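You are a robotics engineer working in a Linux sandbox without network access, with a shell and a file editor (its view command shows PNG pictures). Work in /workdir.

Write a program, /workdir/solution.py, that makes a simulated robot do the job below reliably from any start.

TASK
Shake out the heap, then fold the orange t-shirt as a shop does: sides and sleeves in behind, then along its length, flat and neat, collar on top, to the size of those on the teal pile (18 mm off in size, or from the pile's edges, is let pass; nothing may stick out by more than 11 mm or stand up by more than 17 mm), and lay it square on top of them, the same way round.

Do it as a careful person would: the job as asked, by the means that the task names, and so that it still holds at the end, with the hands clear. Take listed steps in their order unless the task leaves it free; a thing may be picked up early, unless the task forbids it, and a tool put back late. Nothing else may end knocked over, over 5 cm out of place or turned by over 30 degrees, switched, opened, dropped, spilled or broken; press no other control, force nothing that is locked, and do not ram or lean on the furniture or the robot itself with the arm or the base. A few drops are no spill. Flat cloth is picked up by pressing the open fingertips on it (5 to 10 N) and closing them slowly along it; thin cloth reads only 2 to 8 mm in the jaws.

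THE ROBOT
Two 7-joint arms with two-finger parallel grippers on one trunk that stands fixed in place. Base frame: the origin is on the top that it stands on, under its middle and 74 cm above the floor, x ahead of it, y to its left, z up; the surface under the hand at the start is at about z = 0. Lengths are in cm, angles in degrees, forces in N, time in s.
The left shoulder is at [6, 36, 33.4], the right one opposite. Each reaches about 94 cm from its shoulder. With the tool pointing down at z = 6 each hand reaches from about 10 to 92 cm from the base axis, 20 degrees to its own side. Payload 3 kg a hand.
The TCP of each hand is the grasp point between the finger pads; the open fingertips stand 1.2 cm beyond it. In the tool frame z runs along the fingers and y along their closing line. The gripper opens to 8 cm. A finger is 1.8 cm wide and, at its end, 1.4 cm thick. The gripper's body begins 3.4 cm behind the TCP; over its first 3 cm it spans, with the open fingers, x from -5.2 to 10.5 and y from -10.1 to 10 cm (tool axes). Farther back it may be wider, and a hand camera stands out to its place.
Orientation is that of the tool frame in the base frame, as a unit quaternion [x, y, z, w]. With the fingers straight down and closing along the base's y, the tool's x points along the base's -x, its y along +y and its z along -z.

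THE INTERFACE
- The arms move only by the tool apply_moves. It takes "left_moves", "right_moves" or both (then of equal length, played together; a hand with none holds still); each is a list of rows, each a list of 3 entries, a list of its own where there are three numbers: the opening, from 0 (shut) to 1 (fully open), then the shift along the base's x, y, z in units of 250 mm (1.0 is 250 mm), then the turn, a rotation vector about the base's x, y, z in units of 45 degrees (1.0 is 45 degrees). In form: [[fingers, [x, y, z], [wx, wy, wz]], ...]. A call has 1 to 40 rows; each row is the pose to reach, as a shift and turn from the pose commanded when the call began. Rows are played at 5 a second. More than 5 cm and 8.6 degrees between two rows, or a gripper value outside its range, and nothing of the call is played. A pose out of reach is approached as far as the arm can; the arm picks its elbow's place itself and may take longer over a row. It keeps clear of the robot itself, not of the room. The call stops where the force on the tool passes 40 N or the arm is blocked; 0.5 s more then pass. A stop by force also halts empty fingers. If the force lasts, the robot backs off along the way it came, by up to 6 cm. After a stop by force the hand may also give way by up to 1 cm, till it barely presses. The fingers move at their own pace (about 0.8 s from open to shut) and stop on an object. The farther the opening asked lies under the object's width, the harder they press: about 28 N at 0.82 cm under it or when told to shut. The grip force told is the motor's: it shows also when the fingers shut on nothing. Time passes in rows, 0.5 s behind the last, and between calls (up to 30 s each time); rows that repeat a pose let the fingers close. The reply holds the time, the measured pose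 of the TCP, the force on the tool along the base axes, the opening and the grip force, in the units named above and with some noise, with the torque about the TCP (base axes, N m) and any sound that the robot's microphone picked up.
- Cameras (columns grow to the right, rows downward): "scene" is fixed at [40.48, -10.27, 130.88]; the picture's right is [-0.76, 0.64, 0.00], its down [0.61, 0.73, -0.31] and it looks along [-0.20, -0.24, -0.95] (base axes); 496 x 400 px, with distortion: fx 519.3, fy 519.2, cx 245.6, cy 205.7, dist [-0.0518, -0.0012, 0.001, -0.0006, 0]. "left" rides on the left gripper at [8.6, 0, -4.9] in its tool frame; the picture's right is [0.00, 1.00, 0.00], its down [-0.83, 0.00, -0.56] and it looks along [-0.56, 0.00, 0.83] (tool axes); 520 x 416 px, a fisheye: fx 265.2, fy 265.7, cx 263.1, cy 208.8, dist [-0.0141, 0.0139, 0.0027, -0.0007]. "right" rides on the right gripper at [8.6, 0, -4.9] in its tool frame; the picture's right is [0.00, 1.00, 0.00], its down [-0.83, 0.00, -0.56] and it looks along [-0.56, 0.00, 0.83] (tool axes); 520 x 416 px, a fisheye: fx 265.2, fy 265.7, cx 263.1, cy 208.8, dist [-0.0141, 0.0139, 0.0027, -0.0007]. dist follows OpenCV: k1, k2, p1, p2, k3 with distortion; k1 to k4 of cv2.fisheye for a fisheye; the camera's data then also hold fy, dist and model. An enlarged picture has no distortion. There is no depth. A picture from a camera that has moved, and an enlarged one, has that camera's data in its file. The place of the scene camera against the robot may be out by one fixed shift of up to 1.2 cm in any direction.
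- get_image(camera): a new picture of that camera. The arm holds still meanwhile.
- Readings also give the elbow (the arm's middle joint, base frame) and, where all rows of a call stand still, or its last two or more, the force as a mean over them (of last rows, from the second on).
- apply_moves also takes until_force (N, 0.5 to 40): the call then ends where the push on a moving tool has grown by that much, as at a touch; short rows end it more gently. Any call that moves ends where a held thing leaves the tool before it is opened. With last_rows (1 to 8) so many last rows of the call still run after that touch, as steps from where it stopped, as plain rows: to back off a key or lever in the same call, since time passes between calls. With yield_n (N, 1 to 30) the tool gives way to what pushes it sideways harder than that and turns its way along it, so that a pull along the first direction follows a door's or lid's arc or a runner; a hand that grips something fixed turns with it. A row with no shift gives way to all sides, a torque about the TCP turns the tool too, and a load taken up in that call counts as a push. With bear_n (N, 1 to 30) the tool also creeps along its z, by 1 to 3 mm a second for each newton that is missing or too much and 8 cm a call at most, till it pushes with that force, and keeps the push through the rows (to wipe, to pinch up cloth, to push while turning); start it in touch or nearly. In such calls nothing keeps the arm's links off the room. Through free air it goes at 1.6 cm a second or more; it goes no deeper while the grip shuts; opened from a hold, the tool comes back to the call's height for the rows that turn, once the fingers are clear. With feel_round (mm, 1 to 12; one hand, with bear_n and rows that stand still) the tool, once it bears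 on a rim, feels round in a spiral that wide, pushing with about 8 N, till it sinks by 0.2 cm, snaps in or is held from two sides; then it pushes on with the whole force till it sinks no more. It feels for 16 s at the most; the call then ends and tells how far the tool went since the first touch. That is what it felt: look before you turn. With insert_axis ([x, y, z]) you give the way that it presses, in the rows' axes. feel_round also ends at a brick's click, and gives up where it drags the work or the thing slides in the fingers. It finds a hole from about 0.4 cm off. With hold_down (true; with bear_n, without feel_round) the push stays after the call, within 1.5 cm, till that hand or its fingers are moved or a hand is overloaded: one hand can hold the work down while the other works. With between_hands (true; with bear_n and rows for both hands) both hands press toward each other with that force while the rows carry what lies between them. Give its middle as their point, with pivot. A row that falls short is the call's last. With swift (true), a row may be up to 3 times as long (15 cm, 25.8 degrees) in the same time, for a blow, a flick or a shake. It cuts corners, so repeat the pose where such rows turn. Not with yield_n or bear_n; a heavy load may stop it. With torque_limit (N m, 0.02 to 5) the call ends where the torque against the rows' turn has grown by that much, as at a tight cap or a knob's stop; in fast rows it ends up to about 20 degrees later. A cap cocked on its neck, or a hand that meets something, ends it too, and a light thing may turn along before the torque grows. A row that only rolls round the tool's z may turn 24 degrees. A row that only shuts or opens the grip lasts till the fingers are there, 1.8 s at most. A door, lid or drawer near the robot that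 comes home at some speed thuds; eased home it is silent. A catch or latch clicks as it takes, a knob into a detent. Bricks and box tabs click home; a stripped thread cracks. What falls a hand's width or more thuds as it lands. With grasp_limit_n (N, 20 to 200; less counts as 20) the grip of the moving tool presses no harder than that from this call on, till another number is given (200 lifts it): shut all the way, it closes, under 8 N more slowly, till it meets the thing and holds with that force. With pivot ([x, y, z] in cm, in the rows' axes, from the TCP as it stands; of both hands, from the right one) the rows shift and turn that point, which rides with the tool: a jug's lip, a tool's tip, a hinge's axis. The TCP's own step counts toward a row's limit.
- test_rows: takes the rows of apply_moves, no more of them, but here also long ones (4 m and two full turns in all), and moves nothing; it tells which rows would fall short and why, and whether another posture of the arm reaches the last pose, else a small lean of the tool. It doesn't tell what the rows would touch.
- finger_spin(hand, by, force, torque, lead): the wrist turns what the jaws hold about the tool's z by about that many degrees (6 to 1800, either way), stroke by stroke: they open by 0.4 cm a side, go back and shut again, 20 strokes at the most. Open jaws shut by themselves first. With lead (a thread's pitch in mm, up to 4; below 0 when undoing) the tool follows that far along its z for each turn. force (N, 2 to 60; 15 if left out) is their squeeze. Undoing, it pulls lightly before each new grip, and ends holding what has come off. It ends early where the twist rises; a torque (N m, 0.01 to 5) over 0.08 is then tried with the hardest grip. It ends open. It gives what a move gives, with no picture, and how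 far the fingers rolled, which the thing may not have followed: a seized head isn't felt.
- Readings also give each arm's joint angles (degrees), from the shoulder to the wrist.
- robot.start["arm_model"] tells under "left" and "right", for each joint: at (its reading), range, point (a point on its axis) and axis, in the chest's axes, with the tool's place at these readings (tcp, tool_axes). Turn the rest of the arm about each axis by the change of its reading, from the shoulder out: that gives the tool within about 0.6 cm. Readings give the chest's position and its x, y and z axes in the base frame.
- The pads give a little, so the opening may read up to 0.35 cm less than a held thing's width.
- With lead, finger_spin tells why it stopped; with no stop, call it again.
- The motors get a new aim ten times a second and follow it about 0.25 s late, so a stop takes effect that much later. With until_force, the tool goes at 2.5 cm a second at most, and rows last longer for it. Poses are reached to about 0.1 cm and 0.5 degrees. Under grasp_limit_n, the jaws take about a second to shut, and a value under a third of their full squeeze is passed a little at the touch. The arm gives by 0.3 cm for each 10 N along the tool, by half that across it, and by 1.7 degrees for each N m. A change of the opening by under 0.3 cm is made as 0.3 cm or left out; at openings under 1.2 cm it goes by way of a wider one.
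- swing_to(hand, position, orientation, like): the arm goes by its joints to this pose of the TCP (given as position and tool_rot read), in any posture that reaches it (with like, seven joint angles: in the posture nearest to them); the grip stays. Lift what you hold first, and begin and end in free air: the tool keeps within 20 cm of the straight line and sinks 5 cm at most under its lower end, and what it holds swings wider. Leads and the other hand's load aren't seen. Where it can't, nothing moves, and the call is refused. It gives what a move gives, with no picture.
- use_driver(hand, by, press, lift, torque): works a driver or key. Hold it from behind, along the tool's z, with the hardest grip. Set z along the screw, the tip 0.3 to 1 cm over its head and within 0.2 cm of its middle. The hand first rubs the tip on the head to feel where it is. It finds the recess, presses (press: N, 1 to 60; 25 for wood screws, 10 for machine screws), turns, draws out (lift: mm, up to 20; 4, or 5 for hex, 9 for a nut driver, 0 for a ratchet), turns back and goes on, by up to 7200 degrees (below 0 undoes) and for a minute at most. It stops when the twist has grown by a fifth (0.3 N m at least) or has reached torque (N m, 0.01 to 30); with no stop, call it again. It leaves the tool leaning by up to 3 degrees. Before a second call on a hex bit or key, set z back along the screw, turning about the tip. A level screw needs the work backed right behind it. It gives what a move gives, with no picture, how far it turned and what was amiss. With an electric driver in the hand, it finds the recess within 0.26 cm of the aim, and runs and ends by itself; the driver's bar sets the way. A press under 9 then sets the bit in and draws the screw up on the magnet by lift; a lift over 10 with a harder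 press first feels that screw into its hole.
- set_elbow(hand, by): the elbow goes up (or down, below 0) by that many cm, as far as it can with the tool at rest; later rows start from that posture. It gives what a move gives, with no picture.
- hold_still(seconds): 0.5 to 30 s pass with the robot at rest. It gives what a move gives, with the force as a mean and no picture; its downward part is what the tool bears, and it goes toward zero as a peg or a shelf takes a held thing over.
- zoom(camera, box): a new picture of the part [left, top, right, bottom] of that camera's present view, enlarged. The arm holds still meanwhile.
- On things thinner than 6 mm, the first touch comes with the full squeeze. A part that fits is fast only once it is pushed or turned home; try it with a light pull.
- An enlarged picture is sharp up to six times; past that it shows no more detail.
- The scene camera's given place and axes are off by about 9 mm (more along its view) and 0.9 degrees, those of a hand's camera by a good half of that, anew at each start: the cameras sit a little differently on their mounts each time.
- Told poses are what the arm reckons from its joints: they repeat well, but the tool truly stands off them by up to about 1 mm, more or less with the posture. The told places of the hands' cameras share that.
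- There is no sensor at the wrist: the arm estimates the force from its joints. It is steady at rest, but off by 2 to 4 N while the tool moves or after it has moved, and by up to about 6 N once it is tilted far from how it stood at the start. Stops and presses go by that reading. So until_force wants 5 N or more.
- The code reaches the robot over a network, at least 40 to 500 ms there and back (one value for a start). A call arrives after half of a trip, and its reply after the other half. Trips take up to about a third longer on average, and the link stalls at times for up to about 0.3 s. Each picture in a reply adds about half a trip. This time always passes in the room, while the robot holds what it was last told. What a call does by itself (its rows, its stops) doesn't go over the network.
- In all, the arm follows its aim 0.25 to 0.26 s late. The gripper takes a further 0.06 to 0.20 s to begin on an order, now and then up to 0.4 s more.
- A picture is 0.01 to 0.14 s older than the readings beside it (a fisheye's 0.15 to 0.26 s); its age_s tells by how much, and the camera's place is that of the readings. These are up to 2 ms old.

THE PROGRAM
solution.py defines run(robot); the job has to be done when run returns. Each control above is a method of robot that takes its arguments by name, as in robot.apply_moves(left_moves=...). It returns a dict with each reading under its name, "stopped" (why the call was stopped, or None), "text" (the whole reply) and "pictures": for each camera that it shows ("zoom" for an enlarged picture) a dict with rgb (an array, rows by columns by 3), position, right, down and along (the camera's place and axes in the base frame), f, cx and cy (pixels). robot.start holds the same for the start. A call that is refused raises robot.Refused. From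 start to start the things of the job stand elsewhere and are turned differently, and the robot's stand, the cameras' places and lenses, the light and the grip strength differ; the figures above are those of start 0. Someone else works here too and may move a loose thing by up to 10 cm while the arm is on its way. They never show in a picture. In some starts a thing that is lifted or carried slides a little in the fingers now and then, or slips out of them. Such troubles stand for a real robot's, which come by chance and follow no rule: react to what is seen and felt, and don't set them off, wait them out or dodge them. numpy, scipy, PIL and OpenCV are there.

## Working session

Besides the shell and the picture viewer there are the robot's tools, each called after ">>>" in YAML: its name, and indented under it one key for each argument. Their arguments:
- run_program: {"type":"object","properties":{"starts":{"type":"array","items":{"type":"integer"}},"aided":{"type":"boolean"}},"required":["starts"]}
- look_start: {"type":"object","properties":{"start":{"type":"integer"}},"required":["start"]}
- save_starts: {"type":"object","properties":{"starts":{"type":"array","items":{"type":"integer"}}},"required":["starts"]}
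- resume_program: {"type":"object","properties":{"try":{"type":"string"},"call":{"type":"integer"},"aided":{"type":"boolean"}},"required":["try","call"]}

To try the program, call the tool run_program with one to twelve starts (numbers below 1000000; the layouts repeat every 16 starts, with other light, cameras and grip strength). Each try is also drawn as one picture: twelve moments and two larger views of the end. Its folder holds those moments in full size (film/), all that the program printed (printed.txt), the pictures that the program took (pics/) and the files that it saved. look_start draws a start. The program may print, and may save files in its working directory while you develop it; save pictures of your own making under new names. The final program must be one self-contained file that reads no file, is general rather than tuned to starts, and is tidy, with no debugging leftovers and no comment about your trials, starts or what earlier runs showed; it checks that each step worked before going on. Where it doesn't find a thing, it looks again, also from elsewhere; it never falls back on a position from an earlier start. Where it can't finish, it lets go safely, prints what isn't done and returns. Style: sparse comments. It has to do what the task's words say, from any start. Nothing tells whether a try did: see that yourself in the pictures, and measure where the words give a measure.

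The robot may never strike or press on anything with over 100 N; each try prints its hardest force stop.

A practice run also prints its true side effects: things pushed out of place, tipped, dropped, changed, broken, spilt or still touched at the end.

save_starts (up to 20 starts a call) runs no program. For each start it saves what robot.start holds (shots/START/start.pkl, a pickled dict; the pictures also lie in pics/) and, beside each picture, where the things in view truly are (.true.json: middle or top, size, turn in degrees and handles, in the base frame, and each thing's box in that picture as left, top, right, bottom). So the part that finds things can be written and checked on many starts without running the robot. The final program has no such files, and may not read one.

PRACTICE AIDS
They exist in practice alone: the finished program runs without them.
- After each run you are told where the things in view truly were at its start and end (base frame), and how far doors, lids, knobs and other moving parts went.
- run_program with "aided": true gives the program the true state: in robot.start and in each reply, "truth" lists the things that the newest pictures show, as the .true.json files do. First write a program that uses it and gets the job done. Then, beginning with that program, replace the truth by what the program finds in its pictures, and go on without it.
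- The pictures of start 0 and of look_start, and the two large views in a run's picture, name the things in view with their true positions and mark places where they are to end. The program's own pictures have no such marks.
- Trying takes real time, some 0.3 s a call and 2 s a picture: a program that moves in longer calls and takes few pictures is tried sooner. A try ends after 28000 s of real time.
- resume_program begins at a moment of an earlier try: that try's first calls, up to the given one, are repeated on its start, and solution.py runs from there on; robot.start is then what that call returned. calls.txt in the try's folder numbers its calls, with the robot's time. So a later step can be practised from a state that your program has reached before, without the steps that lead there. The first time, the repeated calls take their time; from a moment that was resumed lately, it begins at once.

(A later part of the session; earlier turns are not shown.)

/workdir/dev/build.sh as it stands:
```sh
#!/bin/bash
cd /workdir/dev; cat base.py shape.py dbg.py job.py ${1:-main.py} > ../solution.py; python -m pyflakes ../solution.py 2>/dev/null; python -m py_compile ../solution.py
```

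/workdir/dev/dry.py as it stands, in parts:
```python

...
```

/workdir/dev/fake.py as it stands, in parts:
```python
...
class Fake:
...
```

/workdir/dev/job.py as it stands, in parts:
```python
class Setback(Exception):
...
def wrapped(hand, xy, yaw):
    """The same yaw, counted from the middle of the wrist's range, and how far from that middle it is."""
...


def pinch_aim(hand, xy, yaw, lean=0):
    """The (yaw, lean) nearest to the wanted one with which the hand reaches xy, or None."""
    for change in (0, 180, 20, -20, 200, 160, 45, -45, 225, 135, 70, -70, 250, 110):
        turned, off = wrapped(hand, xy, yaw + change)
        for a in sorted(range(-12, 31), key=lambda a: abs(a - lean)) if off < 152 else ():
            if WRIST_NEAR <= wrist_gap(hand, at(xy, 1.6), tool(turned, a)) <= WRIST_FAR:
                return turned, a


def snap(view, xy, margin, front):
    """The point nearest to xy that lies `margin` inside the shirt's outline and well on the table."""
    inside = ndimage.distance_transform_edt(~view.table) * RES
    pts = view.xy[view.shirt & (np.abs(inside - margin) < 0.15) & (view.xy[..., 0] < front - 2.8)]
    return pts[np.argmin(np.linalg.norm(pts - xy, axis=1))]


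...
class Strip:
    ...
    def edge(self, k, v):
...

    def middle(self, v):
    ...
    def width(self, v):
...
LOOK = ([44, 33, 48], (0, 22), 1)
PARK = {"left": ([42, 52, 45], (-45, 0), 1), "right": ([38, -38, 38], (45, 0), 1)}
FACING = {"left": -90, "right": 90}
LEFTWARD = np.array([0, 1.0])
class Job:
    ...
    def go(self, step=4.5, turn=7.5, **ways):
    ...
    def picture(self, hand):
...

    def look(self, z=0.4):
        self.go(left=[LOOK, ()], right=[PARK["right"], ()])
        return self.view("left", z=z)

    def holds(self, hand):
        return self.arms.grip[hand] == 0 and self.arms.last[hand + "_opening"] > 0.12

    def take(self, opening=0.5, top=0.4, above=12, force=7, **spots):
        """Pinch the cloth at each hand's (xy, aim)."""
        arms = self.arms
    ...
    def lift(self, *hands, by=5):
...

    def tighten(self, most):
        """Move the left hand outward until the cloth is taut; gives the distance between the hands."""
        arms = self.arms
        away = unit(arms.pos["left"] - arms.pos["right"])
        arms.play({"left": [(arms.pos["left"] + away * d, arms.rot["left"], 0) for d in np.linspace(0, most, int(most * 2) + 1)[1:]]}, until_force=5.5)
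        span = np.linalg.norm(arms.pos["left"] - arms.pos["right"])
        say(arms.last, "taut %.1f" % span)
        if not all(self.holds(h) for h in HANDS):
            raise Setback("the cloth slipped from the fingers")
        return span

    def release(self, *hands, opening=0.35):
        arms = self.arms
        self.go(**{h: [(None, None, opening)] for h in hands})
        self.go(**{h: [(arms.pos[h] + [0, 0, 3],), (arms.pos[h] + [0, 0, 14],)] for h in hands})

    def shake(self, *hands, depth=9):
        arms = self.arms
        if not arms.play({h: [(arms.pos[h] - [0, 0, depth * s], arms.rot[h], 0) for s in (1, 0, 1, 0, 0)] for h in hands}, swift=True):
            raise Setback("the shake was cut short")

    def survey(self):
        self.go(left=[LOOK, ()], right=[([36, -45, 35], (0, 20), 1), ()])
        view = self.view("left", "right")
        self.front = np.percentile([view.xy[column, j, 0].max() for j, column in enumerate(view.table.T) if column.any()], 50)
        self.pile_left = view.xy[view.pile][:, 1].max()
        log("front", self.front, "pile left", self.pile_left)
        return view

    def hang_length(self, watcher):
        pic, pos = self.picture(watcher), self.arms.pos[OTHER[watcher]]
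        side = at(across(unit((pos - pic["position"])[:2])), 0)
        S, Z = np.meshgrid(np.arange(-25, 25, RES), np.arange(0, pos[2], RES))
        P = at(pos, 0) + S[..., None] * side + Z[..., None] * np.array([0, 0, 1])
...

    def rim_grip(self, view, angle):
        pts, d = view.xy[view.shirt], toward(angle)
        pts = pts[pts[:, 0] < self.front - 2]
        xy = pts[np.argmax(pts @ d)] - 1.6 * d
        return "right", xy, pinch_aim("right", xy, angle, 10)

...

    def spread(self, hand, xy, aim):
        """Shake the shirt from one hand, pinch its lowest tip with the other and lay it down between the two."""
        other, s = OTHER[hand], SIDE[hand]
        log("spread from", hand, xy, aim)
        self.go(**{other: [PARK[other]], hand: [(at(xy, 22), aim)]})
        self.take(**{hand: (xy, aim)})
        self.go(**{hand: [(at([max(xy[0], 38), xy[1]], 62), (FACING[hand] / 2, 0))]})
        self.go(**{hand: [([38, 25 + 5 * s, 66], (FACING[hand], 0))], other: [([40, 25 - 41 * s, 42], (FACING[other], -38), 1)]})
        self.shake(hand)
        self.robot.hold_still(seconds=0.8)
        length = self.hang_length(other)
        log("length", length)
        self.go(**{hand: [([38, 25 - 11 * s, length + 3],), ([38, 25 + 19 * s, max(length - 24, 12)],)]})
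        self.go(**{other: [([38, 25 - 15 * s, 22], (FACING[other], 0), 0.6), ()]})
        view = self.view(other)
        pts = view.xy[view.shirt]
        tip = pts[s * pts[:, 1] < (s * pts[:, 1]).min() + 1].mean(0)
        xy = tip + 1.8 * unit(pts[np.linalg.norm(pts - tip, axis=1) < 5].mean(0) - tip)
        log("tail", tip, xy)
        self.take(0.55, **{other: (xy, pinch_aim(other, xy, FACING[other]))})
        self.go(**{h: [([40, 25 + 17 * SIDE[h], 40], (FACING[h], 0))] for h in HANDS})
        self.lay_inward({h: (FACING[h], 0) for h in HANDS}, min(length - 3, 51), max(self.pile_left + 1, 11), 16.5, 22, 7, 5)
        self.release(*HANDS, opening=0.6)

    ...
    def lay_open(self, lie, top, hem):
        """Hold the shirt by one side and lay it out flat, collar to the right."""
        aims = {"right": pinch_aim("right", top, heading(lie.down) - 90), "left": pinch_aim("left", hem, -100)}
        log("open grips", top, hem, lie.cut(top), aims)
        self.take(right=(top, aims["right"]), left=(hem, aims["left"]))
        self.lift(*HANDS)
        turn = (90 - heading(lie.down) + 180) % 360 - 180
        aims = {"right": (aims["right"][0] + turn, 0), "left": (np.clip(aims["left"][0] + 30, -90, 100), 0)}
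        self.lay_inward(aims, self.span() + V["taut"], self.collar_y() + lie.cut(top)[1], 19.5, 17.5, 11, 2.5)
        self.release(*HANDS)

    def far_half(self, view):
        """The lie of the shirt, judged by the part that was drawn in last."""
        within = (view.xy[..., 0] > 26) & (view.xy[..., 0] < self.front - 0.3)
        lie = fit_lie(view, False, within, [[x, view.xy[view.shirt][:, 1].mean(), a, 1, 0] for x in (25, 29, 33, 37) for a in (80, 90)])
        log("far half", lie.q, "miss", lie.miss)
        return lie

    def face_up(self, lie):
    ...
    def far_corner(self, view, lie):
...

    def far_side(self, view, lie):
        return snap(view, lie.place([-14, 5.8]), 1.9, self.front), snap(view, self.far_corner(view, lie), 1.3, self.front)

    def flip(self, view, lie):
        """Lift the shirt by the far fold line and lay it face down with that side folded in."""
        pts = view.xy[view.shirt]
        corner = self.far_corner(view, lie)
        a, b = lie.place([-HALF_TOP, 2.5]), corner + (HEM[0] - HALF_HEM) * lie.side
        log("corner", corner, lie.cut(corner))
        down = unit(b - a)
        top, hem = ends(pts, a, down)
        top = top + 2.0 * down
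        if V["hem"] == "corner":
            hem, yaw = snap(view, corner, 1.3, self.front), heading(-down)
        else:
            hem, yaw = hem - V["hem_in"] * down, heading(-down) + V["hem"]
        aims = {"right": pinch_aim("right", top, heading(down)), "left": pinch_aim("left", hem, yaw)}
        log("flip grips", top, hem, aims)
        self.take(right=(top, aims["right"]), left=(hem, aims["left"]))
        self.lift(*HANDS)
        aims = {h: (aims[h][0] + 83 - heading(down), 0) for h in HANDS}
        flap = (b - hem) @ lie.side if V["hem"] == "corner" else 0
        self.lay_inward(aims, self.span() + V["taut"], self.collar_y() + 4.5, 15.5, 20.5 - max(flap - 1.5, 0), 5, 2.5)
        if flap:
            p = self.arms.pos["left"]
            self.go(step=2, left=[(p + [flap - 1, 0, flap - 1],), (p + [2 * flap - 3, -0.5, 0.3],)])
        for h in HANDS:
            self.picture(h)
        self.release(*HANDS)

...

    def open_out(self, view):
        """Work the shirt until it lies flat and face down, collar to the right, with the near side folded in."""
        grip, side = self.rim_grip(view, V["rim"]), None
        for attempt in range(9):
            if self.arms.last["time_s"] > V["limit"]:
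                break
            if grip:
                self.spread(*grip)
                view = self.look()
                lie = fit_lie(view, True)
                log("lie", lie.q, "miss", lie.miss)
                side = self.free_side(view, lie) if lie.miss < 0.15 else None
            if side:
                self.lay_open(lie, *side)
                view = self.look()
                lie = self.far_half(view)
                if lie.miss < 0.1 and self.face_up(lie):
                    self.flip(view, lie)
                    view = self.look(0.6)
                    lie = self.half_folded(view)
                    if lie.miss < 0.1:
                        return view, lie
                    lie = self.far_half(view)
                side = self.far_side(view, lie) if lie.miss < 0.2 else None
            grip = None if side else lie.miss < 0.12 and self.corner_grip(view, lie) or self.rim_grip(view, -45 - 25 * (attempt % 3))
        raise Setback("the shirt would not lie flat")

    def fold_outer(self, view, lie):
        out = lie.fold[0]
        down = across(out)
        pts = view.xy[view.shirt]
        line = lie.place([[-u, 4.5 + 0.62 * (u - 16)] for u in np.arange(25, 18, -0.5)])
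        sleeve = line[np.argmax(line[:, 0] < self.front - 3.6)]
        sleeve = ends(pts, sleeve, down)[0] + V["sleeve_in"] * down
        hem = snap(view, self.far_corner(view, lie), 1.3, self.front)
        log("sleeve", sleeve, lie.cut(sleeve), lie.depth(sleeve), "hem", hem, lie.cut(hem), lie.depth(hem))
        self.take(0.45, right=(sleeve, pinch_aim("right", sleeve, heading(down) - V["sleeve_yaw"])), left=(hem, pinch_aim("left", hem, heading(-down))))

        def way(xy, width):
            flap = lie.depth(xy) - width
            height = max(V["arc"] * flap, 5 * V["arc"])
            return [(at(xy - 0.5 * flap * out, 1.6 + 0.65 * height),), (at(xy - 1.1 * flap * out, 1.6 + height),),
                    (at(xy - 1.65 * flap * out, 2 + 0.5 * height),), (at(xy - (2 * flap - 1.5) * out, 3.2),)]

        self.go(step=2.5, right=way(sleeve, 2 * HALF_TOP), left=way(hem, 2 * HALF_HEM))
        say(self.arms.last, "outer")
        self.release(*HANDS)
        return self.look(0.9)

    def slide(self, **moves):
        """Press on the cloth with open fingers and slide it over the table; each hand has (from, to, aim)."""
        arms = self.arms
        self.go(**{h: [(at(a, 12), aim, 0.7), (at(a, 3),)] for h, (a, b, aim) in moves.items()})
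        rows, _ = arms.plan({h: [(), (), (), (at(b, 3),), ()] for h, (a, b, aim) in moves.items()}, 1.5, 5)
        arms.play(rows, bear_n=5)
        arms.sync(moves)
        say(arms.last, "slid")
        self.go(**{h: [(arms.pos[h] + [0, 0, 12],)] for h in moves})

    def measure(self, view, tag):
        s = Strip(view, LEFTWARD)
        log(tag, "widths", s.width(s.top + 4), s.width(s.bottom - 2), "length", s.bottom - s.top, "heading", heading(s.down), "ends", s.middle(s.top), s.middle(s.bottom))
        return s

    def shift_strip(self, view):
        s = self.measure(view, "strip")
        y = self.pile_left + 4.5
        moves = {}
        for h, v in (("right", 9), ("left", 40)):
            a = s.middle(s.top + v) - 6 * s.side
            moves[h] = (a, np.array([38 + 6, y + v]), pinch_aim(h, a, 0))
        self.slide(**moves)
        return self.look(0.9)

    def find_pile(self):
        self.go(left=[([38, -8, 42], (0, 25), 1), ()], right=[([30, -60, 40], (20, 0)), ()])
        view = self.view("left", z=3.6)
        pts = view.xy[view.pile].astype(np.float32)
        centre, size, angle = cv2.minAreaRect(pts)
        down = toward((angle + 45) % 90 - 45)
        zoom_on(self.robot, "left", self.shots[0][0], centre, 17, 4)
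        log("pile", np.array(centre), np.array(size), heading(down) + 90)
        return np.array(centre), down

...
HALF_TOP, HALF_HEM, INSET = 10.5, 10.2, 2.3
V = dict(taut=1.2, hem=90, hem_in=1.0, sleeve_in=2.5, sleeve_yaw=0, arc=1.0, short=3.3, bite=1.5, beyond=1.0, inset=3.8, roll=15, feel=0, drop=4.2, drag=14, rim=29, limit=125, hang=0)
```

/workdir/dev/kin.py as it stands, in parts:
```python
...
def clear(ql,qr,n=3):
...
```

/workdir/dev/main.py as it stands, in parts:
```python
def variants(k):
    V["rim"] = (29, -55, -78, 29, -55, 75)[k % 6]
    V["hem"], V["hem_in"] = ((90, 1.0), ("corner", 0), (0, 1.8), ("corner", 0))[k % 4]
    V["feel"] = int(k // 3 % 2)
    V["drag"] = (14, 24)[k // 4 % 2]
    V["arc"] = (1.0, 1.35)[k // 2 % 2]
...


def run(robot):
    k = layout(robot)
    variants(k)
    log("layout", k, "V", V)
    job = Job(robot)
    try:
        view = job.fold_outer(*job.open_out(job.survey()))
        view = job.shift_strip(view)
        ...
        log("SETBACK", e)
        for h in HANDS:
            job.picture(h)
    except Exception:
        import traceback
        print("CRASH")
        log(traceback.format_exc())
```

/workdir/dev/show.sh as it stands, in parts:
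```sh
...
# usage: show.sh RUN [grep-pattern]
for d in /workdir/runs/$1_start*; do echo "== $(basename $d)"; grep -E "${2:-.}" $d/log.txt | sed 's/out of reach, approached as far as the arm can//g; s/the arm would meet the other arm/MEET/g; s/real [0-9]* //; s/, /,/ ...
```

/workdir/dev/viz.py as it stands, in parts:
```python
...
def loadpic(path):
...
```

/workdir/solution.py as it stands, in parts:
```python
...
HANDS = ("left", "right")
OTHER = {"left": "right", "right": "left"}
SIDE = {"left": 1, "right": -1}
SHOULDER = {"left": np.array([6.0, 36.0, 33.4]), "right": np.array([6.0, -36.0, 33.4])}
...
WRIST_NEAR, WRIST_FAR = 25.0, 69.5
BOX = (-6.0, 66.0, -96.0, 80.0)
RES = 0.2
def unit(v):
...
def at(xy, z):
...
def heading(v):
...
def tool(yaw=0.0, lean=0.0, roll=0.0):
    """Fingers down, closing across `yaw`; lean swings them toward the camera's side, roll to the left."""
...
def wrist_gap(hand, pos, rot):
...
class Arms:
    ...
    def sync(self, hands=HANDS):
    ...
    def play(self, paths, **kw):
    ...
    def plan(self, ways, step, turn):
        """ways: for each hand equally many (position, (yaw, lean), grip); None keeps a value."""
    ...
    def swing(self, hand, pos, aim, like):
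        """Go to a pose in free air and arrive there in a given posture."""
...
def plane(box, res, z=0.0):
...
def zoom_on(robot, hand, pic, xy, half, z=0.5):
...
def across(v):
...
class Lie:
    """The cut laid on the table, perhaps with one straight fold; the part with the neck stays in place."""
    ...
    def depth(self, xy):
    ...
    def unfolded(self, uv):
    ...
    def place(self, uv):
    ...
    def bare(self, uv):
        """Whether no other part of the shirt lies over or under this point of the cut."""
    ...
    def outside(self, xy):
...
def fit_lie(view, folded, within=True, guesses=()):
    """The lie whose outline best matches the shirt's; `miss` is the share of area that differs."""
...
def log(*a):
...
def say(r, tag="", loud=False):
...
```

```bash
cd /workdir; cp dev/job.py dev/job_017.py; python - <<'E'
s=open('dev/job.py').read()
def rep(a,b,new):
    global s
    i=s.index(a); j=s.index(b,i)
    s=s[:i]+new+s[j:]
rep("def pinch_aim(","def snap(",'''def clear_of_bases(pos, rot):
    body = pos + rot.apply([[0, 7.5, -6], [0, -7.5, -6], [8, 0, -6], [0, 0, -20]])
    return all(np.linalg.norm((body - base)[:, :2], axis=1).min() > 15 for base in SHOULDER.values())


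def pinch_aim(hand, xy, yaw, lean=0, also=()):
    """The (yaw, lean) nearest to the wanted one with which the hand reaches xy, or None."""
    for change in (0, 180, 20, -20, 200, 160, 45, -45, 225, 135, 70, -70, 250, 110):
        turned, off = wrapped(hand, xy, yaw + change)
        for a in sorted(range(-12, 31), key=lambda a: abs(a - lean)) if off < 152 else ():
            rot = tool(turned, a)
            if all(WRIST_NEAR + 2 <= wrist_gap(hand, at(p, 1.6), rot) <= WRIST_FAR - 0.5 and clear_of_bases(at(p, 1.6), rot) for p in (xy, *also)):
                return turned, a


''')
rep("    def look(self","    def holds(",'''    def look(self, z=0.4):
        self.go(left=[LOOK, ()], right=[PARK["right"], ()])
        for h, pose in (("left", LOOK), ("right", PARK["right"])):
            if np.abs(np.array(self.arms.last[h + "_joint angles"]) - POSTURE[h]).max() > 28:
                log("posture", h, self.arms.last[h + "_joint angles"])
                self.arms.swing(h, *pose[:2], POSTURE[h])
        return self.view("left", z=z)

''')
s=s.replace('FACING = {','POSTURE = {"left": [4, -17, 0, 113, 1, 106, 4], "right": [-4, -44, 0, 151, 0, 73, -49]}\nFACING = {')
rep("    def tighten(","    def release(",'''    def tighten(self, most):
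        """Move the left hand outward until the resting right hand feels the cloth pull; gives the span that just keeps it taut."""
        arms = self.arms
        rest, pulls = arms.last["right_force"][1], []
        for _ in range(int(most / 2)):
            if not arms.play({"left": [(arms.pos["left"] + [0, 2, 0], arms.rot["left"], 0)] * 4}):
                raise Setback("the cloth slipped from the fingers")
            pull = arms.last["right_force"][1] - rest
            pulls.append(pull)
            if pull > 1.5:
                break
        span = np.linalg.norm(arms.pos["left"] - arms.pos["right"])
        log("taut", span, np.array(pulls))
        return span - max(pull - V["pull"], 0) / 1.6

''')
rep("    def release(","    def shake(",'''    def release(self, *hands, opening=0.35):
        arms = self.arms
        arms.play({h: [(arms.pos[h], arms.rot[h], opening)] for h in hands})
        self.go(**{h: [(arms.pos[h] + [0, 0, 3], None, opening), (arms.pos[h] + [0, 0, 14],)] for h in hands})

    def put_down(self):
        """Lay down whatever the hands still hold and take them clear."""
        arms = self.arms
        arms.sync()
        say(arms.last, "put down", True)
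        held = [h for h in HANDS if self.holds(h) and arms.pos[h][2] > 9]
        free = [h for h in HANDS if h not in held]
        if free:
            arms.play({h: [(arms.pos[h] + [0, 0, 1], arms.rot[h], max(0.5, arms.grip[h]))] for h in free})
            arms.go(**{h: [(at(arms.pos[h], max(arms.pos[h][2], 22)),)] for h in free})
            arms.go(**{h: [PARK[h]] for h in free})
        if held:
            y = {"right": max(self.pile_left + 14, 20), "left": 52 if len(held) > 1 else 40}
            arms.go(**{h: [(at(arms.pos[h], 55),), ([46, y[h], 55], (FACING[h], 0)), ([46, y[h], 25],), ([29, y[h], 4],)] for h in held})
            self.release(*held)

''')
s=s.replace('''        self.pile_left = view.xy[view.pile][:, 1].max()
''','''        self.pile = view.xy[view.pile][::7]
        self.pile_left = self.pile[:, 1].max()
''')
rep("    def rim_grip(","    def spread(",'''    def grip_at(self, hand, xy, yaw, lean=0):
        """A hand's (xy, aim) if it can pinch there well clear of the pile, else None."""
        aim = pinch_aim(hand, xy, yaw, lean)
        if aim and np.linalg.norm(self.pile - xy, axis=1).min() > 7.5:
            return xy, aim

    def sharp_corner(self, view):
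        """The most pointed corner of the outline that a hand can pinch upright."""
        cover = ndimage.gaussian_filter(view.shirt.astype(float), 1.5 / RES)
        rim = view.shirt & ndimage.binary_dilation(view.table, iterations=3) & (view.xy[..., 0] < self.front - 2)
        rim &= ~ndimage.binary_erosion(view.shirt)
        pts, found = view.xy[view.shirt], []
        for tip, blunt in sorted(zip(view.xy[rim], cover[rim]), key=lambda c: c[1])[:400:4]:
            d = unit(tip - pts[np.linalg.norm(pts - tip, axis=1) < 4].mean(0))
            hand = "right" if tip[1] < 27 else "left"
            grip = self.grip_at(hand, tip - 1.5 * d, heading(d), 10)
            if grip:
                awkward = abs(grip[1][1] - 10) + abs((grip[1][0] - heading(d) + 180) % 360 - 180) / 10
                found.append((blunt + 0.003 * awkward + 0.1 * (hand == "left"), hand, grip))
        if not found:
            raise Setback("no corner of the shirt is in reach")
        return min(found, key=lambda f: f[0])[1:]

    def known_grip(self, view, lie, hand, point, margin, turn=-90):
        """A grip on a point of the cut, if that lies bare and in reach."""
        xy = snap(view, lie.place(point), margin, self.front)
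        if np.linalg.norm(xy - lie.place(point)) < 3.5:
            return self.grip_at(hand, xy, heading(lie.place(point + np.array([0, 0.1])) - lie.place(point)) + turn)

    def next_move(self, view, lie):
        """Choose how to take up a shirt whose lie is known: by one side, across from corner to corner, or by one corner."""
        shoulder, cuff, corner = np.array([14, 5.8]), np.array([25.5, 12.2]), np.array([16, 46.8])
        for top, opposite in ((shoulder, 1), (shoulder, -1), (cuff, -1)):
            for s in (-1, 1):
                a, b = top * [s, 1], corner * [s * opposite, 1]
                if not (lie.bare(a) and abs(lie.depth(lie.unfolded(a))) > 4 and (lie.bare(b) or opposite == 1 and abs(lie.depth(lie.unfolded(b))) < 5)):
                    continue
                right, left = self.known_grip(view, lie, "right", a, 1.9), self.known_grip(view, lie, "left", b, 1.4, 170)
                if right and left and left[0][1] > right[0][1] + 12:
                    log("two hands", a, b, right, left)
                    return (self.lay_open, right, left) if opposite == 1 else (self.lay_across, right, left)
        for hand, point in (("right", shoulder), ("left", corner)):
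            for s in (1, -1):
                grip = lie.bare(point * [s, 1]) and self.known_grip(view, lie, hand, point * [s, 1], 1.6)
                if grip:
                    return self.spread, hand, grip

''')
s=s.replace('''    def spread(self, hand, xy, aim):''','''    def spread(self, hand, grip):''').replace('''        other, s = OTHER[hand], SIDE[hand]
''','''        other, s, (xy, aim) = OTHER[hand], SIDE[hand], grip
''')
rep('''        self.go(**{h: [([40, 25 + 17''',"    def far_half(",'''        self.lay_diagonal(np.clip(length - 10, 32, 44), 20)

    def lay_across(self, right, left):
        self.take(right=right, left=left)
        self.lift(*HANDS)
        self.lay_diagonal(self.span() - 1, 14)

    def lay_diagonal(self, span, doubt):
        self.go(**{h: [([40, 27 + span * SIDE[h] / 2, 38], (FACING[h], 0))] for h in HANDS})
        self.lay_inward({h: (FACING[h], 0) for h in HANDS}, span, doubt, max(self.pile_left + 2, 11), 16.5, 22, 7)
        self.release(*HANDS, opening=0.5)

    def lay_inward(self, aims, span, doubt, y, x_right, x_left, shake):
        """Hang the shirt taut between both hands, shake it and draw it in over the table's edge."""
        def ways(*places):
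            return {h: [([x + skew * SIDE[h] / 2, y + np.sqrt(span**2 - skew**2) * (h == "left"), z], aims[h]) for x, z, skew in places] for h in HANDS}

        log("span", span)
        self.go(**ways((44, 38, 0), *[(49, 45, 0)] * 4))
        span = self.tighten(doubt)
        self.go(**ways((49, 45, 0)))
        self.shake(*HANDS, depth=shake)
        say(self.arms.last, "shaken")
        x_left = max(x_left, SHOULDER["left"][0] + np.sqrt(max(0, 25**2 - (y + span - SHOULDER["left"][1]) ** 2)))
        x, skew, out = (x_right + x_left) / 2, x_left - x_right, self.front + 7
        self.go(step=3.5, **ways((out, 45, 0), (out, V["drag"], 0), (out, V["drag"], 0), (x + 5, 6, skew), (x, 3, skew)))
        say(self.arms.last, "laid", True)

    def collar_y(self):
        return max(self.pile_left + 4.5, 13.5)

    def lay_open(self, right, left):
        """Hold the shirt by one side and lay it out flat, collar to the right."""
        self.take(right=right, left=left)
        self.lift(*HANDS)
        turn = 90 - heading(left[0] - right[0])
        aims = {"right": (np.clip(right[1][0] + turn, -20, 110), 0), "left": (np.clip(left[1][0] + 30, -90, 100), 0)}
        self.lay_inward(aims, self.span() - 1, 12, self.collar_y() + 6, 19.5, 17.5, 11)
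        self.release(*HANDS)

''')
rep("    def far_side(","    def flip(",'')
s=s.replace("a, b = lie.place([-HALF_TOP, 2.5]), corner","a, b = lie.place([-HALF_TOP + 0.8, 2.5]), corner")
s=s.replace('''self.lay_inward(aims, self.span() + V["taut"], self.collar_y() + 4.5, 15.5, 20.5 - max(flap - 1.5, 0), 5, 2.5)''','''self.lay_inward(aims, self.span() - 1, 8, self.collar_y() + 4.5, 15.5, 21.5 - max(flap - 1.5, 0), 5)''')
s=s.replace("(p + [flap - 1, 0, flap - 1],), (p + [2 * flap - 3, -0.5, 0.3],)","(p + [flap - 0.5, 0, flap - 1],), (p + [2 * flap - 1.5, -0.5, 0.2],)")
s=s.replace('''        for h in HANDS:
            self.picture(h)
        self.release(*HANDS)

    def half_folded''','''        self.release(*HANDS)

    def half_folded''')
rep("    def open_out(","    def fold_outer(",'''    def open_out(self, view):
        """Work the shirt until it lies flat and face down, collar to the right, with the near side folded in."""
        done = None
        for attempt in range(9):
            if self.arms.last["time_s"] > V["limit"]:
                break
            move = None
            if done == self.flip:
                lie = self.half_folded(view)
                if lie.miss < 0.07:
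                    return view, lie
            if done in (self.flip, self.lay_open):
                lie = self.far_half(view)
                if lie.miss < 0.085 and done == self.lay_open and self.face_up(lie):
                    move = self.flip, view, lie
                elif lie.miss < 0.17:
                    grips = self.known_grip(view, lie, "right", np.array([-14, 5.8]), 1.9), self.grip_at("left", snap(view, self.far_corner(view, lie), 1.3, self.front), -90)
                    move = all(grips) and (self.lay_open, *grips)
            if not move and view.shirt.sum() * RES**2 > 550:
                lie = fit_lie(view, True)
                log("lie", lie.q, "miss", lie.miss)
                move = lie.miss < 0.125 and self.next_move(view, lie)
            done, *how = move or (self.spread, *self.sharp_corner(view))
            log("MOVE", done.__name__, self.arms.last["time_s"])
            try:
                done(*how)
            except Setback as e:
                log("setback", e)
                self.put_down()
                done = None
            view = self.look()
        raise Setback("the shirt would not lie flat")

''')
rep("        def way(xy, width):","        self.go(step=2.5, right=way",'''        def way(xy, width):
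            flap = lie.depth(xy) - width
            fold, r = xy - flap * out, flap - V["gather"]
            height = max(V["arc"] * r, 5)
            return [(at(fold + 0.5 * flap * out, 1.6 + 0.62 * height),), (at(fold, 1.6 + height),),
                    (at(fold - 0.6 * r * out, 2 + 0.6 * height),), (at(fold - r * out, 3.2),)]

''')
rep("    def slide(","    def measure(",'''    def slide(self, **moves):
        """Press on the cloth with open fingers and slide it over the table; each hand has (from, to, aim)."""
        arms = self.arms
        if any(aim is None for _, _, aim in moves.values()):
            raise Setback("the cloth lies out of reach")
        self.go(**{h: [(at(a, 12), aim, 0.7), (at(a, 2.8),)] for h, (a, b, aim) in moves.items()})
        arms.play({h: [(arms.pos[h], arms.rot[h], 0.7)] * 7 for h in moves}, bear_n=4)
        arms.sync(moves)
        say(arms.last, "pressed")
        rows, _ = arms.plan({h: [(at(b, arms.pos[h][2]),), ()] for h, (a, b, aim) in moves.items()}, 1.5, 5)
        arms.play(rows, bear_n=4)
        arms.sync(moves)
        say(arms.last, "slid")
        self.go(**{h: [(arms.pos[h] + [0, 0, 12],)] for h in moves})

''')
rep("    def shift_strip(","    def find_pile(",'''    def shift_strip(self, view):
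        s = self.measure(view, "strip")
        zoom_on(self.robot, "left", self.shots[0][0], s.middle(s.top + 14), 15, 1)
        y = self.pile_left + 4.5
        moves = {}
        for h, v in (("right", 8), ("left", 39)):
            u = s.width(s.top + v) / 2 - 4.5
            a, b = s.middle(s.top + v) - u * s.side, np.array([38 + u, y + v])
            moves[h] = (a, b, pinch_aim(h, a, 30 * -SIDE[h], also=[b]))
        self.slide(**moves)
        return self.look(0.9)

''')
s=s[:s.index("V = dict(")]+'''V = dict(pull=2.0, hem=90, hem_in=1.0, sleeve_in=2.5, sleeve_yaw=0, arc=0.9, gather=2.5, short=3.3, bite=1.5, beyond=1.0, inset=3.8, roll=15, drop=4.2, drag=14, limit=170, hang=0)
'''
open('dev/job.py','w').write(s)
m=open('dev/main.py').read()
m=m[:m.index("    V[\"rim\"]")]+'''    V["hem"], V["hem_in"] = ((90, 1.0), ("corner", 0), (0, 1.8))[k % 3]
    V["drag"] = (14, 22)[k // 3 % 2]
    V["arc"] = (0.8, 1.0)[k // 2 % 2]
    V["gather"] = (2.5, 3.5)[k // 4 % 2]
    V["sleeve_yaw"] = (0, 58)[k // 6 % 2]
    V["hang"] = int(k % 5 in (1, 3))
    V["bite"] = (1.5, 2.5)[k % 2]


'''+m[m.index("def run"):]
open('dev/main.py','w').write(m)
open('dev/dry.py','w').write(m.replace('''    job = Job(robot)
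''','''    job = Job(robot)
    pretend(job)
''').replace('''def run(robot):''','''def pretend(job):
    import types
    xy = plane(BOX, RES)[..., :2]
    def lie(q): return Lie(q).outside(xy.reshape(-1, 2)).reshape(xy.shape[:2]) < 0
    def rect(x0, x1, y0, y1): return (xy[..., 0] > x0) & (xy[..., 0] < x1) & (xy[..., 1] > y0) & (xy[..., 1] < y1)
    L = Lie([25, 33, 130, 1, 0]); a, b = L.unfolded([[27.3, 11.5], [-16.6, 47.4]]); n = across(unit(b - a)); n *= np.sign(n @ (L.origin - a))
    def stage(k):
        y = getattr(job, "pile_left", 0) + 4.5; yh = max(y + 23, 29)
        return dict(survey=lambda: rect(28, 40, -75, -65), spread=lambda: rect(33, 43, 18, 33), diag=lambda: lie([25, 33, 130, 1, 0, heading(n), (a - L.q[:2]) @ n]), lay_open=lambda: lie([31.5, 36, 88, 1, 0]),
                    flip=lambda: lie([27.3, 37, 83, 1, 0, -7, -10.7]), fold_outer=lambda: lie([27.3, 37, 83, 1, 0, -7, -10.7]) & (Lie([27.3, 37, 83, 1, 0, -7, -10.7]).depth(xy) < 21),
                    shift_strip=lambda: rect(27.5, 48.5, y, y + 47), fold_length=lambda: rect(27.5, 48.5, yh - 24, yh))[k]()
    cur = ["survey"]
    def wrap(name):
        f = getattr(job, name)
        def g(*a, **k):
            cur[0] = name; r = f(*a, **k)
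            if name == "spread": cur[0] = "diag"
            return r
        g.__name__ = name
        setattr(job, name, g)
    for k in ("spread", "lay_open", "flip", "fold_outer", "shift_strip", "fold_length"): wrap(k)
    real = job.view
    def view(*h, z=0.4):
        if cur[0] == "survey" or z > 3:
            v = real(*h, z=z); job.kept = getattr(job, "kept", v)
        else:
            v = types.SimpleNamespace(xy=xy, pile=job.kept.pile)
        top = (xy[..., 0] < 52.3) & (xy[..., 1] < 71) & (xy[..., 1] > -88)
        v.shirt = stage(cur[0]) & top; v.table = top & ~v.shirt & ~v.pile
        return v
    job.view = view; job.hang_length = lambda w: 53; job.face_up = lambda l: True
    job.holds = lambda h: job.arms.grip[h] == 0
    def pinch(hands, force): job.arms.play({h: [(job.arms.pos[h], job.arms.rot[h], 0)] for h in hands})
    job.arms.pinch = pinch
    t = job.tighten
    job.tighten = lambda most: t(most * 0.45)


def run(robot):'''))
E
cat > dev/smoke.py <<'E'
import sys,os; sys.path.insert(0,'/workdir/dev'); os.makedirs('/tmp/w',exist_ok=True); os.chdir('/tmp/w')
import fake, numpy as np
ns={}; exec(open('/workdir/solution.py').read(),ns)
for k in map(int,sys.argv[1:] or [0]):
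    ns['layout']=lambda r:k; ns['LOG']=open('log.txt','w')
    r=fake.Fake(k); r.start['pictures']['right']=r.start['pictures']['left']=__import__('viz').loadpic('/workdir/runs/017_start0/pics/002_left.png'); ns['run'](r); print(k,'time',round(r.r['time_s']))
E
dev/build.sh dry.py; python dev/smoke.py 1 2 0; grep -v -E "^(pinch|lifted|    joints|swing|posture)" /tmp/w/log.txt | cut -c1-150 | head -50
```

```text
1 time 182
2 time 198
0 time 198
layout 0 V {'pull': 2.0, 'hem': 90, 'hem_in': 1.0, 'sleeve_in': 2.5, 'sleeve_yaw': 0, 'arc': 0.8, 'gather': 2.5, 'short': 3.3, 'bite': 1.5, 'beyond': 
front 52.2 pile left 1.6
MOVE spread 3.0
spread from right [29.1, -73.9] (np.float64(-135.00000000000117), 10)
length 53
tail [37.9, 32.4] [37.9, 30.6]
span 43
taut 51.0 [0.0, 0.0, 0.0, 0.0]
shaken real 7 sim 46.8 L [49.0, 62.0, 45.0] 0.4 [0.0, 0.0, 0.0] R [49.0, 11.0, 45.0] 0.4 [0.0, 0.0, 0.0] 
laid real 7 sim 53.0 L [22.0, 61.7, 3.0] 0.4 [0.0, 0.0, 0.0] R [16.5, 11.0, 3.0] 0.4 [0.0, 0.0, 0.0] 
lie [25.0, 33.0, 129.9, 1.0, 0.0, -10.7, -7.9] miss 0.0
two hands [-14.0, 5.8] [-16.0, 46.8] (array([47.2, 28.2]), (np.float64(39.92966001122633), 0)) (array([23.2, 59. ]), (np.float64(119.92966001123057), 
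MOVE lay_open 59.4
span 35.77
taut 39.77 [0.0, 0.0]
shaken real 9 sim 76.2 L [49.0, 59.3, 45.0] 0.4 [0.0, 0.0, 0.0] R [49.0, 19.5, 45.0] 0.4 [0.0, 0.0, 0.0] 
laid real 9 sim 82.2 L [17.5, 59.2, 3.0] 0.4 [0.0, 0.0, 0.0] R [19.5, 19.5, 3.0] 0.4 [0.0, 0.0, 0.0] 
far half [31.5, 36.0, 88.1, 1.0, 0.0] miss 0.0
MOVE flip 88.8
corner [48.7, 58.9] [-16.4, 47.2]
flip grips [40.6, 16.0] [42.3, 58.4] {'right': (np.float64(87.68252665785302), 0), 'left': (np.float64(-2.317473342146986), 0)}
span 39.44
taut 41.44 [0.0]
shaken real 9 sim 103.0 L [49.0, 59.4, 45.0] 0.4 [0.0, 0.0, 0.0] R [49.0, 18.0, 45.0] 0.4 [0.0, 0.0, 0.0] 
laid real 9 sim 109.2 L [21.5, 59.0, 3.0] 0.4 [0.0, 0.0, 0.0] R [15.5, 18.0, 3.0] 0.4 [0.0, 0.0, 0.0] 
half folded [27.3, 37.0, 83.0, 1.0, -0.0, -7.1, -10.7] miss 0.0 fold at [10.7, 10.7]
sleeve [48.6, 21.6] [-23.0, 11.1] 33.7 hem [45.4, 57.6] [-15.5, 46.4] 26.13
outer real 10 sim 124.6 L [36.5, 58.7, 3.2] 0.4 [0.0, 0.0, 0.0] R [25.8, 24.4, 3.2] 0.4 [0.0, 0.0, 0.0] 
strip widths 21.07 21.1 length 47.44 heading 83.01 ends [24.2, 13.5] [30.0, 60.6]
pressed real 10 sim 137.8 L [35.0, 51.5, 2.8] 5.6 [0.0, 0.0, 0.0] R [31.2, 20.7, 2.8] 5.6 [0.0, 0.0, 0.0] 
slid real 10 sim 140.8 L [44.0, 45.1, 2.8] 5.6 [0.0, 0.0, 0.0] R [44.0, 14.1, 2.8] 5.6 [0.0, 0.0, 0.0] 
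shifted widths 21.0 21.0 length 46.8 heading 90.0 ends [38.0, 6.2] [38.0, 53.0]
hem [[29.8, 29.0], [46.2, 29.0]]
folded real 10 sim 158.8 L [46.2, 25.7, 3.6] 0.4 [0.0, 0.0, 0.0] R [29.8, 25.7, 3.6] 0.4 [0.0, 0.0, 0.0] 
bundle 21.0 21.0 23.8 90.0
pile [31.9, -9.6] [21.8, 23.3] 68.2
over real 10 sim 185.0 L [47.2, -6.8, 30.0] 0.4 [0.0, 0.0, 0.0] R [41.1, -22.1, 30.0] 0.4 [0.0, 0.0, 0.0] 
stacked real 10 sim 189.6 L [27.1, 1.2, 8.3] 0.4 [0.0, 0.0, 0.0] R [21.0, -14.0, 8.3] 0.4 [0.0, 0.0, 0.0] 
```

>>> run_program:
  starts: [1,2,3,5,6,9,13,15]
  aided: true

```text
start 1: the program ran to its end; ended at 58 s after 28 calls; force stops 0; side effects: none; picture: runs/018_start1/film.png
truly, at the start (base frame, cm): orange t-shirt middle [26.2, -45.4, 3.6], its own corners (two of the hem, then the upper outer ends) [[26.6, -38.1, 0.3], [28.3, -46.6, 2.0], [16.1, -47.0, 0.1], [33.9, -40.0, 0.1]], the middle of its top edge [21.4, -54.7, 0.3], 17% lying open; folded teal t-shirt middle [32.4, -6.4, 3.1], turned 115.0 degrees; folded teal t-shirt middle [31.6, -7.3, 1.0], turned 112.0 degrees
truly, at the end (base frame, cm): orange t-shirt middle [26.2, -45.4, 3.6], its own corners (two of the hem, then the upper outer ends) [[26.6, -38.1, 0.3], [28.3, -46.6, 2.0], [16.1, -47.0, 0.1], [33.9, -40.0, 0.1]], the middle of its top edge [21.4, -54.7, 0.3], 17% lying open; folded teal t-shirt middle [32.4, -6.4, 3.1], turned 115.0 degrees; folded teal t-shirt middle [31.6, -7.3, 1.0], turned 112.0 degrees
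setback a place was out of reach

start 2: the program ran to its end; ended at 57 s after 28 calls; force stops 0; side effects: none; picture: runs/018_start2/film.png
truly, at the start (base frame, cm): orange t-shirt middle [26.2, -45.4, 3.6], its own corners (two of the hem, then the upper outer ends) [[26.6, -38.1, 0.3], [28.3, -46.6, 2.0], [16.1, -47.0, 0.1], [33.9, -40.0, 0.1]], the middle of its top edge [21.4, -54.7, 0.3], 17% lying open; folded teal t-shirt middle [28.8, -6.2, 3.1], turned 95.0 degrees; folded teal t-shirt middle [27.6, -7.0, 1.0], turned 93.0 degrees
truly, at the end (base frame, cm): orange t-shirt middle [26.2, -45.4, 3.6], its own corners (two of the hem, then the upper outer ends) [[26.6, -38.1, 0.3], [28.3, -46.6, 2.0], [16.1, -47.0, 0.1], [33.9, -40.0, 0.1]], the middle of its top edge [21.4, -54.7, 0.3], 17% lying open; folded teal t-shirt middle [28.8, -6.2, 3.1], turned 95.0 degrees; folded teal t-shirt middle [27.6, -7.0, 1.0], turned 93.0 degrees
setback a place was out of reach

start 3: the program ran to its end; ended at 206 s after 84 calls; force stops 1, the hardest at 40 N; side effects: none; picture: runs/018_start3/film.png
truly, at the start (base frame, cm): orange t-shirt middle [26.2, -45.4, 3.6], its own corners (two of the hem, then the upper outer ends) [[26.6, -38.1, 0.3], [28.3, -46.6, 2.0], [16.1, -47.0, 0.1], [33.9, -40.0, 0.1]], the middle of its top edge [21.4, -54.7, 0.3], 17% lying open; folded teal t-shirt middle [33.7, -15.7, 3.1], turned 91.0 degrees; folded teal t-shirt middle [32.9, -16.2, 1.0], turned 88.0 degrees
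truly, at the end (base frame, cm): orange t-shirt middle [26.2, -45.4, 3.6], its own corners (two of the hem, then the upper outer ends) [[26.6, -38.1, 0.3], [28.3, -46.6, 2.0], [16.1, -47.0, 0.1], [33.9, -40.0, 0.1]], the middle of its top edge [21.4, -54.7, 0.3], 17% lying open; folded teal t-shirt middle [33.7, -15.7, 3.1], turned 91.0 degrees; folded teal t-shirt middle [32.9, -16.2, 1.0], turned 88.0 degrees

start 5: the program ran to its end; ended at 251 s after 96 calls; force stops 1, the hardest at 40 N; side effects: none; picture: runs/018_start5/film.png
truly, at the start (base frame, cm): orange t-shirt middle [26.2, -45.4, 3.6], its own corners (two of the hem, then the upper outer ends) [[26.6, -38.1, 0.3], [28.3, -46.6, 2.0], [16.1, -47.0, 0.1], [33.9, -40.0, 0.1]], the middle of its top edge [21.4, -54.7, 0.3], 17% lying open; folded teal t-shirt middle [32.0, -5.3, 3.1], turned 78.0 degrees; folded teal t-shirt middle [31.1, -5.0, 1.0], turned 76.0 degrees
truly, at the end (base frame, cm): orange t-shirt middle [26.2, -45.4, 3.6], its own corners (two of the hem, then the upper outer ends) [[26.6, -38.1, 0.3], [28.3, -46.6, 2.0], [16.1, -47.0, 0.1], [33.9, -40.0, 0.1]], the middle of its top edge [21.4, -54.7, 0.3], 17% lying open; folded teal t-shirt middle [32.0, -5.3, 3.1], turned 78.0 degrees; folded teal t-shirt middle [31.1, -5.0, 1.0], turned 76.0 degrees

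start 6: the program ran to its end; ended at 207 s after 87 calls; force stops 1, the hardest at 40 N; side effects: none; picture: runs/018_start6/film.png
truly, at the start (base frame, cm): orange t-shirt middle [26.2, -45.4, 3.6], its own corners (two of the hem, then the upper outer ends) [[26.6, -38.1, 0.3], [28.3, -46.6, 2.0], [16.1, -47.0, 0.1], [33.9, -40.0, 0.1]], the middle of its top edge [21.4, -54.7, 0.3], 17% lying open; folded teal t-shirt middle [32.5, -4.5, 3.1], turned 107.0 degrees; folded teal t-shirt middle [31.5, -5.8, 1.0], turned 104.0 degrees
truly, at the end (base frame, cm): orange t-shirt middle [26.2, -45.4, 3.6], its own corners (two of the hem, then the upper outer ends) [[26.6, -38.1, 0.3], [28.3, -46.6, 2.0], [16.1, -47.0, 0.1], [33.9, -40.0, 0.1]], the middle of its top edge [21.4, -54.7, 0.3], 17% lying open; folded teal t-shirt middle [32.5, -4.5, 3.1], turned 107.0 degrees; folded teal t-shirt middle [31.5, -5.8, 1.0], turned 104.0 degrees

start 9: the program ran to its end; ended at 249 s after 96 calls; force stops 1, the hardest at 40 N; side effects: none; picture: runs/018_start9/film.png
truly, at the start (base frame, cm): orange t-shirt middle [26.2, -45.4, 3.6], its own corners (two of the hem, then the upper outer ends) [[26.6, -38.1, 0.3], [28.3, -46.6, 2.0], [16.1, -47.0, 0.1], [33.9, -40.0, 0.1]], the middle of its top edge [21.4, -54.7, 0.3], 17% lying open; folded teal t-shirt middle [27.8, -6.1, 3.1], turned 111.0 degrees; folded teal t-shirt middle [27.0, -7.2, 1.0], turned 108.0 degrees
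truly, at the end (base frame, cm): orange t-shirt middle [26.2, -45.4, 3.6], its own corners (two of the hem, then the upper outer ends) [[26.6, -38.1, 0.3], [28.3, -46.6, 2.0], [16.1, -47.0, 0.1], [33.9, -40.0, 0.1]], the middle of its top edge [21.4, -54.7, 0.3], 17% lying open; folded teal t-shirt middle [27.8, -6.1, 3.1], turned 111.0 degrees; folded teal t-shirt middle [27.0, -7.2, 1.0], turned 108.0 degrees

start 13: the program ran to its end; ended at 210 s after 87 calls; force stops 1, the hardest at 40 N; side effects: none; picture: runs/018_start13/film.png
truly, at the start (base frame, cm): orange t-shirt middle [26.2, -45.4, 3.6], its own corners (two of the hem, then the upper outer ends) [[26.6, -38.1, 0.3], [28.3, -46.6, 2.0], [16.1, -47.0, 0.1], [33.9, -40.0, 0.1]], the middle of its top edge [21.4, -54.7, 0.3], 17% lying open; folded teal t-shirt middle [32.9, -14.5, 3.1], turned 70.0 degrees; folded teal t-shirt middle [31.9, -14.7, 1.0], turned 67.0 degrees
truly, at the end (base frame, cm): orange t-shirt middle [26.2, -45.4, 3.6], its own corners (two of the hem, then the upper outer ends) [[26.6, -38.1, 0.3], [28.3, -46.6, 2.0], [16.1, -47.0, 0.1], [33.9, -40.0, 0.1]], the middle of its top edge [21.4, -54.7, 0.3], 17% lying open; folded teal t-shirt middle [32.9, -14.5, 3.1], turned 70.0 degrees; folded teal t-shirt middle [31.9, -14.7, 1.0], turned 67.0 degrees

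start 15: the program ran to its end; ended at 67 s after 28 calls; force stops 0; side effects: none; picture: runs/018_start15/film.png
truly, at the start (base frame, cm): orange t-shirt middle [26.2, -45.4, 3.6], its own corners (two of the hem, then the upper outer ends) [[26.6, -38.1, 0.3], [28.3, -46.6, 2.0], [16.1, -47.0, 0.1], [33.9, -40.0, 0.1]], the middle of its top edge [21.4, -54.7, 0.3], 17% lying open; folded teal t-shirt middle [32.2, -14.9, 3.1], turned 121.0 degrees; folded teal t-shirt middle [31.6, -15.8, 1.0], turned 118.0 degrees
truly, at the end (base frame, cm): orange t-shirt middle [26.2, -45.4, 3.6], its own corners (two of the hem, then the upper outer ends) [[26.6, -38.1, 0.3], [28.3, -46.6, 2.0], [16.1, -47.0, 0.1], [33.9, -40.0, 0.1]], the middle of its top edge [21.4, -54.7, 0.3], 17% lying open; folded teal t-shirt middle [32.2, -14.9, 3.1], turned 121.0 degrees; folded teal t-shirt middle [31.6, -15.8, 1.0], turned 118.0 degrees
setback a place was out of reach
```

```bash
cd /workdir; for s in 1 2 15 3 5 9; do echo == $s; grep -E -A1 "SHORT" runs/018_start$s/log.txt | grep -v "^--" | sed 's/real [0-9]* //; s/, /,/g' | cut -c1-230; grep -E "posture|setback" runs/018_start$s/log.txt | cut -c1-100; done; grep -E "^(two hands|pressed|slid|taut|MOVE|swing)" runs/018_start5/log.txt | sed 's/real [0-9]* //; s/, /,/g; s/np.float64//g' | cut -c1-200
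```

```text
== 1
SHORT sim 58.0 L [26.8,55.5,23.7] 8.0 [-1.6,-0.8,-0.7] R [20.4,2.2,20.8] 8.0 [-1.4,2.6,0.0] 
    joints [91.2,55.2,-127.8,164.9,37.9,68.3,-143.5] [-42.5,32.9,109.2,150.4,-42.0,50.0,17.9]
== 2
SHORT sim 57.1 L [26.8,55.5,23.7] 8.0 [-0.9,0.2,0.5] R [20.4,2.2,20.7] 8.0 [-1.8,-0.3,-0.6] 
    joints [90.9,55.4,-127.6,164.8,37.9,68.5,-143.8] [-41.6,34.4,108.2,150.3,-43.8,50.7,19.1]
== 15
SHORT sim 66.0 L [26.8,55.4,23.7] 8.0 [0.6,-0.2,-0.2] R [20.3,2.2,20.8] 8.0 [-0.6,1.7,2.2] 
    joints [91.1,55.0,-128.0,164.7,37.7,68.6,-143.3] [-45.3,29.6,111.9,150.9,-38.4,47.6,15.3]
== 3
SHORT sim 152.3 L [41.0,43.9,1.3] 5.59 [-1.2,-1.2,-3.6] R [39.8,12.9,1.5] 5.58 [-0.5,-0.6,1.3] stopped in row 10 (left hand): the force on the tool passed its limit 
    joints [-1.3,19.7,-8.5,158.3,3.9,5.1,-43.5] [46.0,39.1,8.7,114.8,-11.8,26.9,33.1]
posture left [-36.5, -20.9, 32.9, 112.4, 9.1, 107.2, -6.4]
== 5
SHORT sim 162.2 L [36.7,51.1,2.2] 5.59 [0.9,0.2,1.2] R [33.8,20.4,1.2] 5.59 [-1.7,0.5,-1.5] stopped in row 4 (right hand): the force on the tool passed its limit 
    joints [-15.8,16.7,-9.4,161.6,-5.7,4.3,-49.3] [41.5,46.3,22.4,105.4,-29.4,34.1,52.7]
posture right [-108.3, 78.7, 132.5, 145.4, -47.9, 102.5, 1.2]
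posture left [-41.4, -22.0, 36.7, 112.1, 10.1, 108.0, -8.0]
posture right [31.2, -50.3, -27.9, 149.7, -21.3, 77.7, -28.2]
posture left [-126.8, 23.3, 140.0, 112.2, -8.6, 107.5, 17.2]
== 9
SHORT sim 159.2 L [38.6,50.0,1.6] 5.61 [1.9,-0.7,-0.7] R [36.2,19.1,1.2] 5.58 [-0.6,0.7,1.2] stopped in row 5 (right hand): the force on the tool passed its limit 
    joints [-23.9,18.7,-3.1,158.2,-25.0,5.8,-32.0] [42.0,45.3,19.2,106.0,-26.0,32.7,48.0]
posture left [80.4, 69.4, -125.9, 107.3, 37.8, 130.1, -51.3]
posture right [35.9, -52.0, -31.1, 149.4, -24.3, 79.2, -24.6]
posture left [-24.7, -18.7, 23.8, 112.2, 6.3, 107.1, -3.1]
posture left [-126.6, 23.7, 139.9, 112.4, -8.7, 107.3, 17.5]
MOVE spread 2.9
taut 51.0 [-0.1,-0.1,-0.1,0.0]
swing sim 71.8 L [44.0,33.0,48.0] 7.99 [0.6,-1.8,1.7] R [38.0,-38.0,38.0] 7.99 [-0.2,0.0,-1.2] 
two hands [-14.0,5.8] [-16.0,46.8] (array([47.2,28.2]),((39.92949865309586),0)) (array([23.2,59. ]),((119.92949865309163),26))
MOVE lay_open 71.8
taut 39.77 [-0.1,-0.1]
MOVE flip 103.2
taut 42.64 [0.0]
swing sim 133.3 L [44.0,33.0,48.0] 7.99 [0.1,-1.5,0.3] R [37.9,-38.0,38.0] 7.99 [-1.0,1.4,-0.8] 
swing sim 135.2 L [44.0,33.0,48.0] 7.99 [0.1,-1.5,0.4] R [38.0,-38.0,38.0] 7.99 [-2.1,1.7,-0.7] 
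pressed sim 160.7 L [35.0,51.6,2.4] 5.59 [-0.2,0.0,1.3] R [31.1,20.6,1.5] 5.59 [-0.7,2.0,-1.5] 
slid sim 162.2 L [36.7,51.1,2.2] 5.59 [0.9,0.2,1.2] R [33.8,20.4,1.2] 5.59 [-1.7,0.5,-1.5] stopped in row 4 (right hand): the force on the tool passed its limit 
swing sim 172.4 L [50.0,33.0,18.0] 7.99 [-0.1,-0.3,0.4] R [37.9,-37.9,38.0] 7.99 [-2.0,1.7,-0.1] 
swing sim 176.4 L [50.0,33.0,18.0] 7.99 [-0.1,-0.3,0.4] R [33.9,12.0,20.0] 7.99 [-1.7,1.2,-0.2] 
swing sim 207.0 L [44.0,33.0,48.0] 7.99 [1.2,-1.5,0.1] R [38.0,-38.0,38.0] 7.99 [-0.3,1.7,-1.2] 
swing sim 217.3 L [50.0,33.0,18.0] 7.99 [0.8,-0.2,-0.3] R [30.0,-59.9,40.0] 7.99 [-1.1,0.8,-0.3] 
swing sim 221.5 L [50.0,33.0,18.0] 7.99 [0.8,-0.2,-0.4] R [34.0,12.0,20.0] 7.99 [-2.8,-0.7,-0.3] 
```

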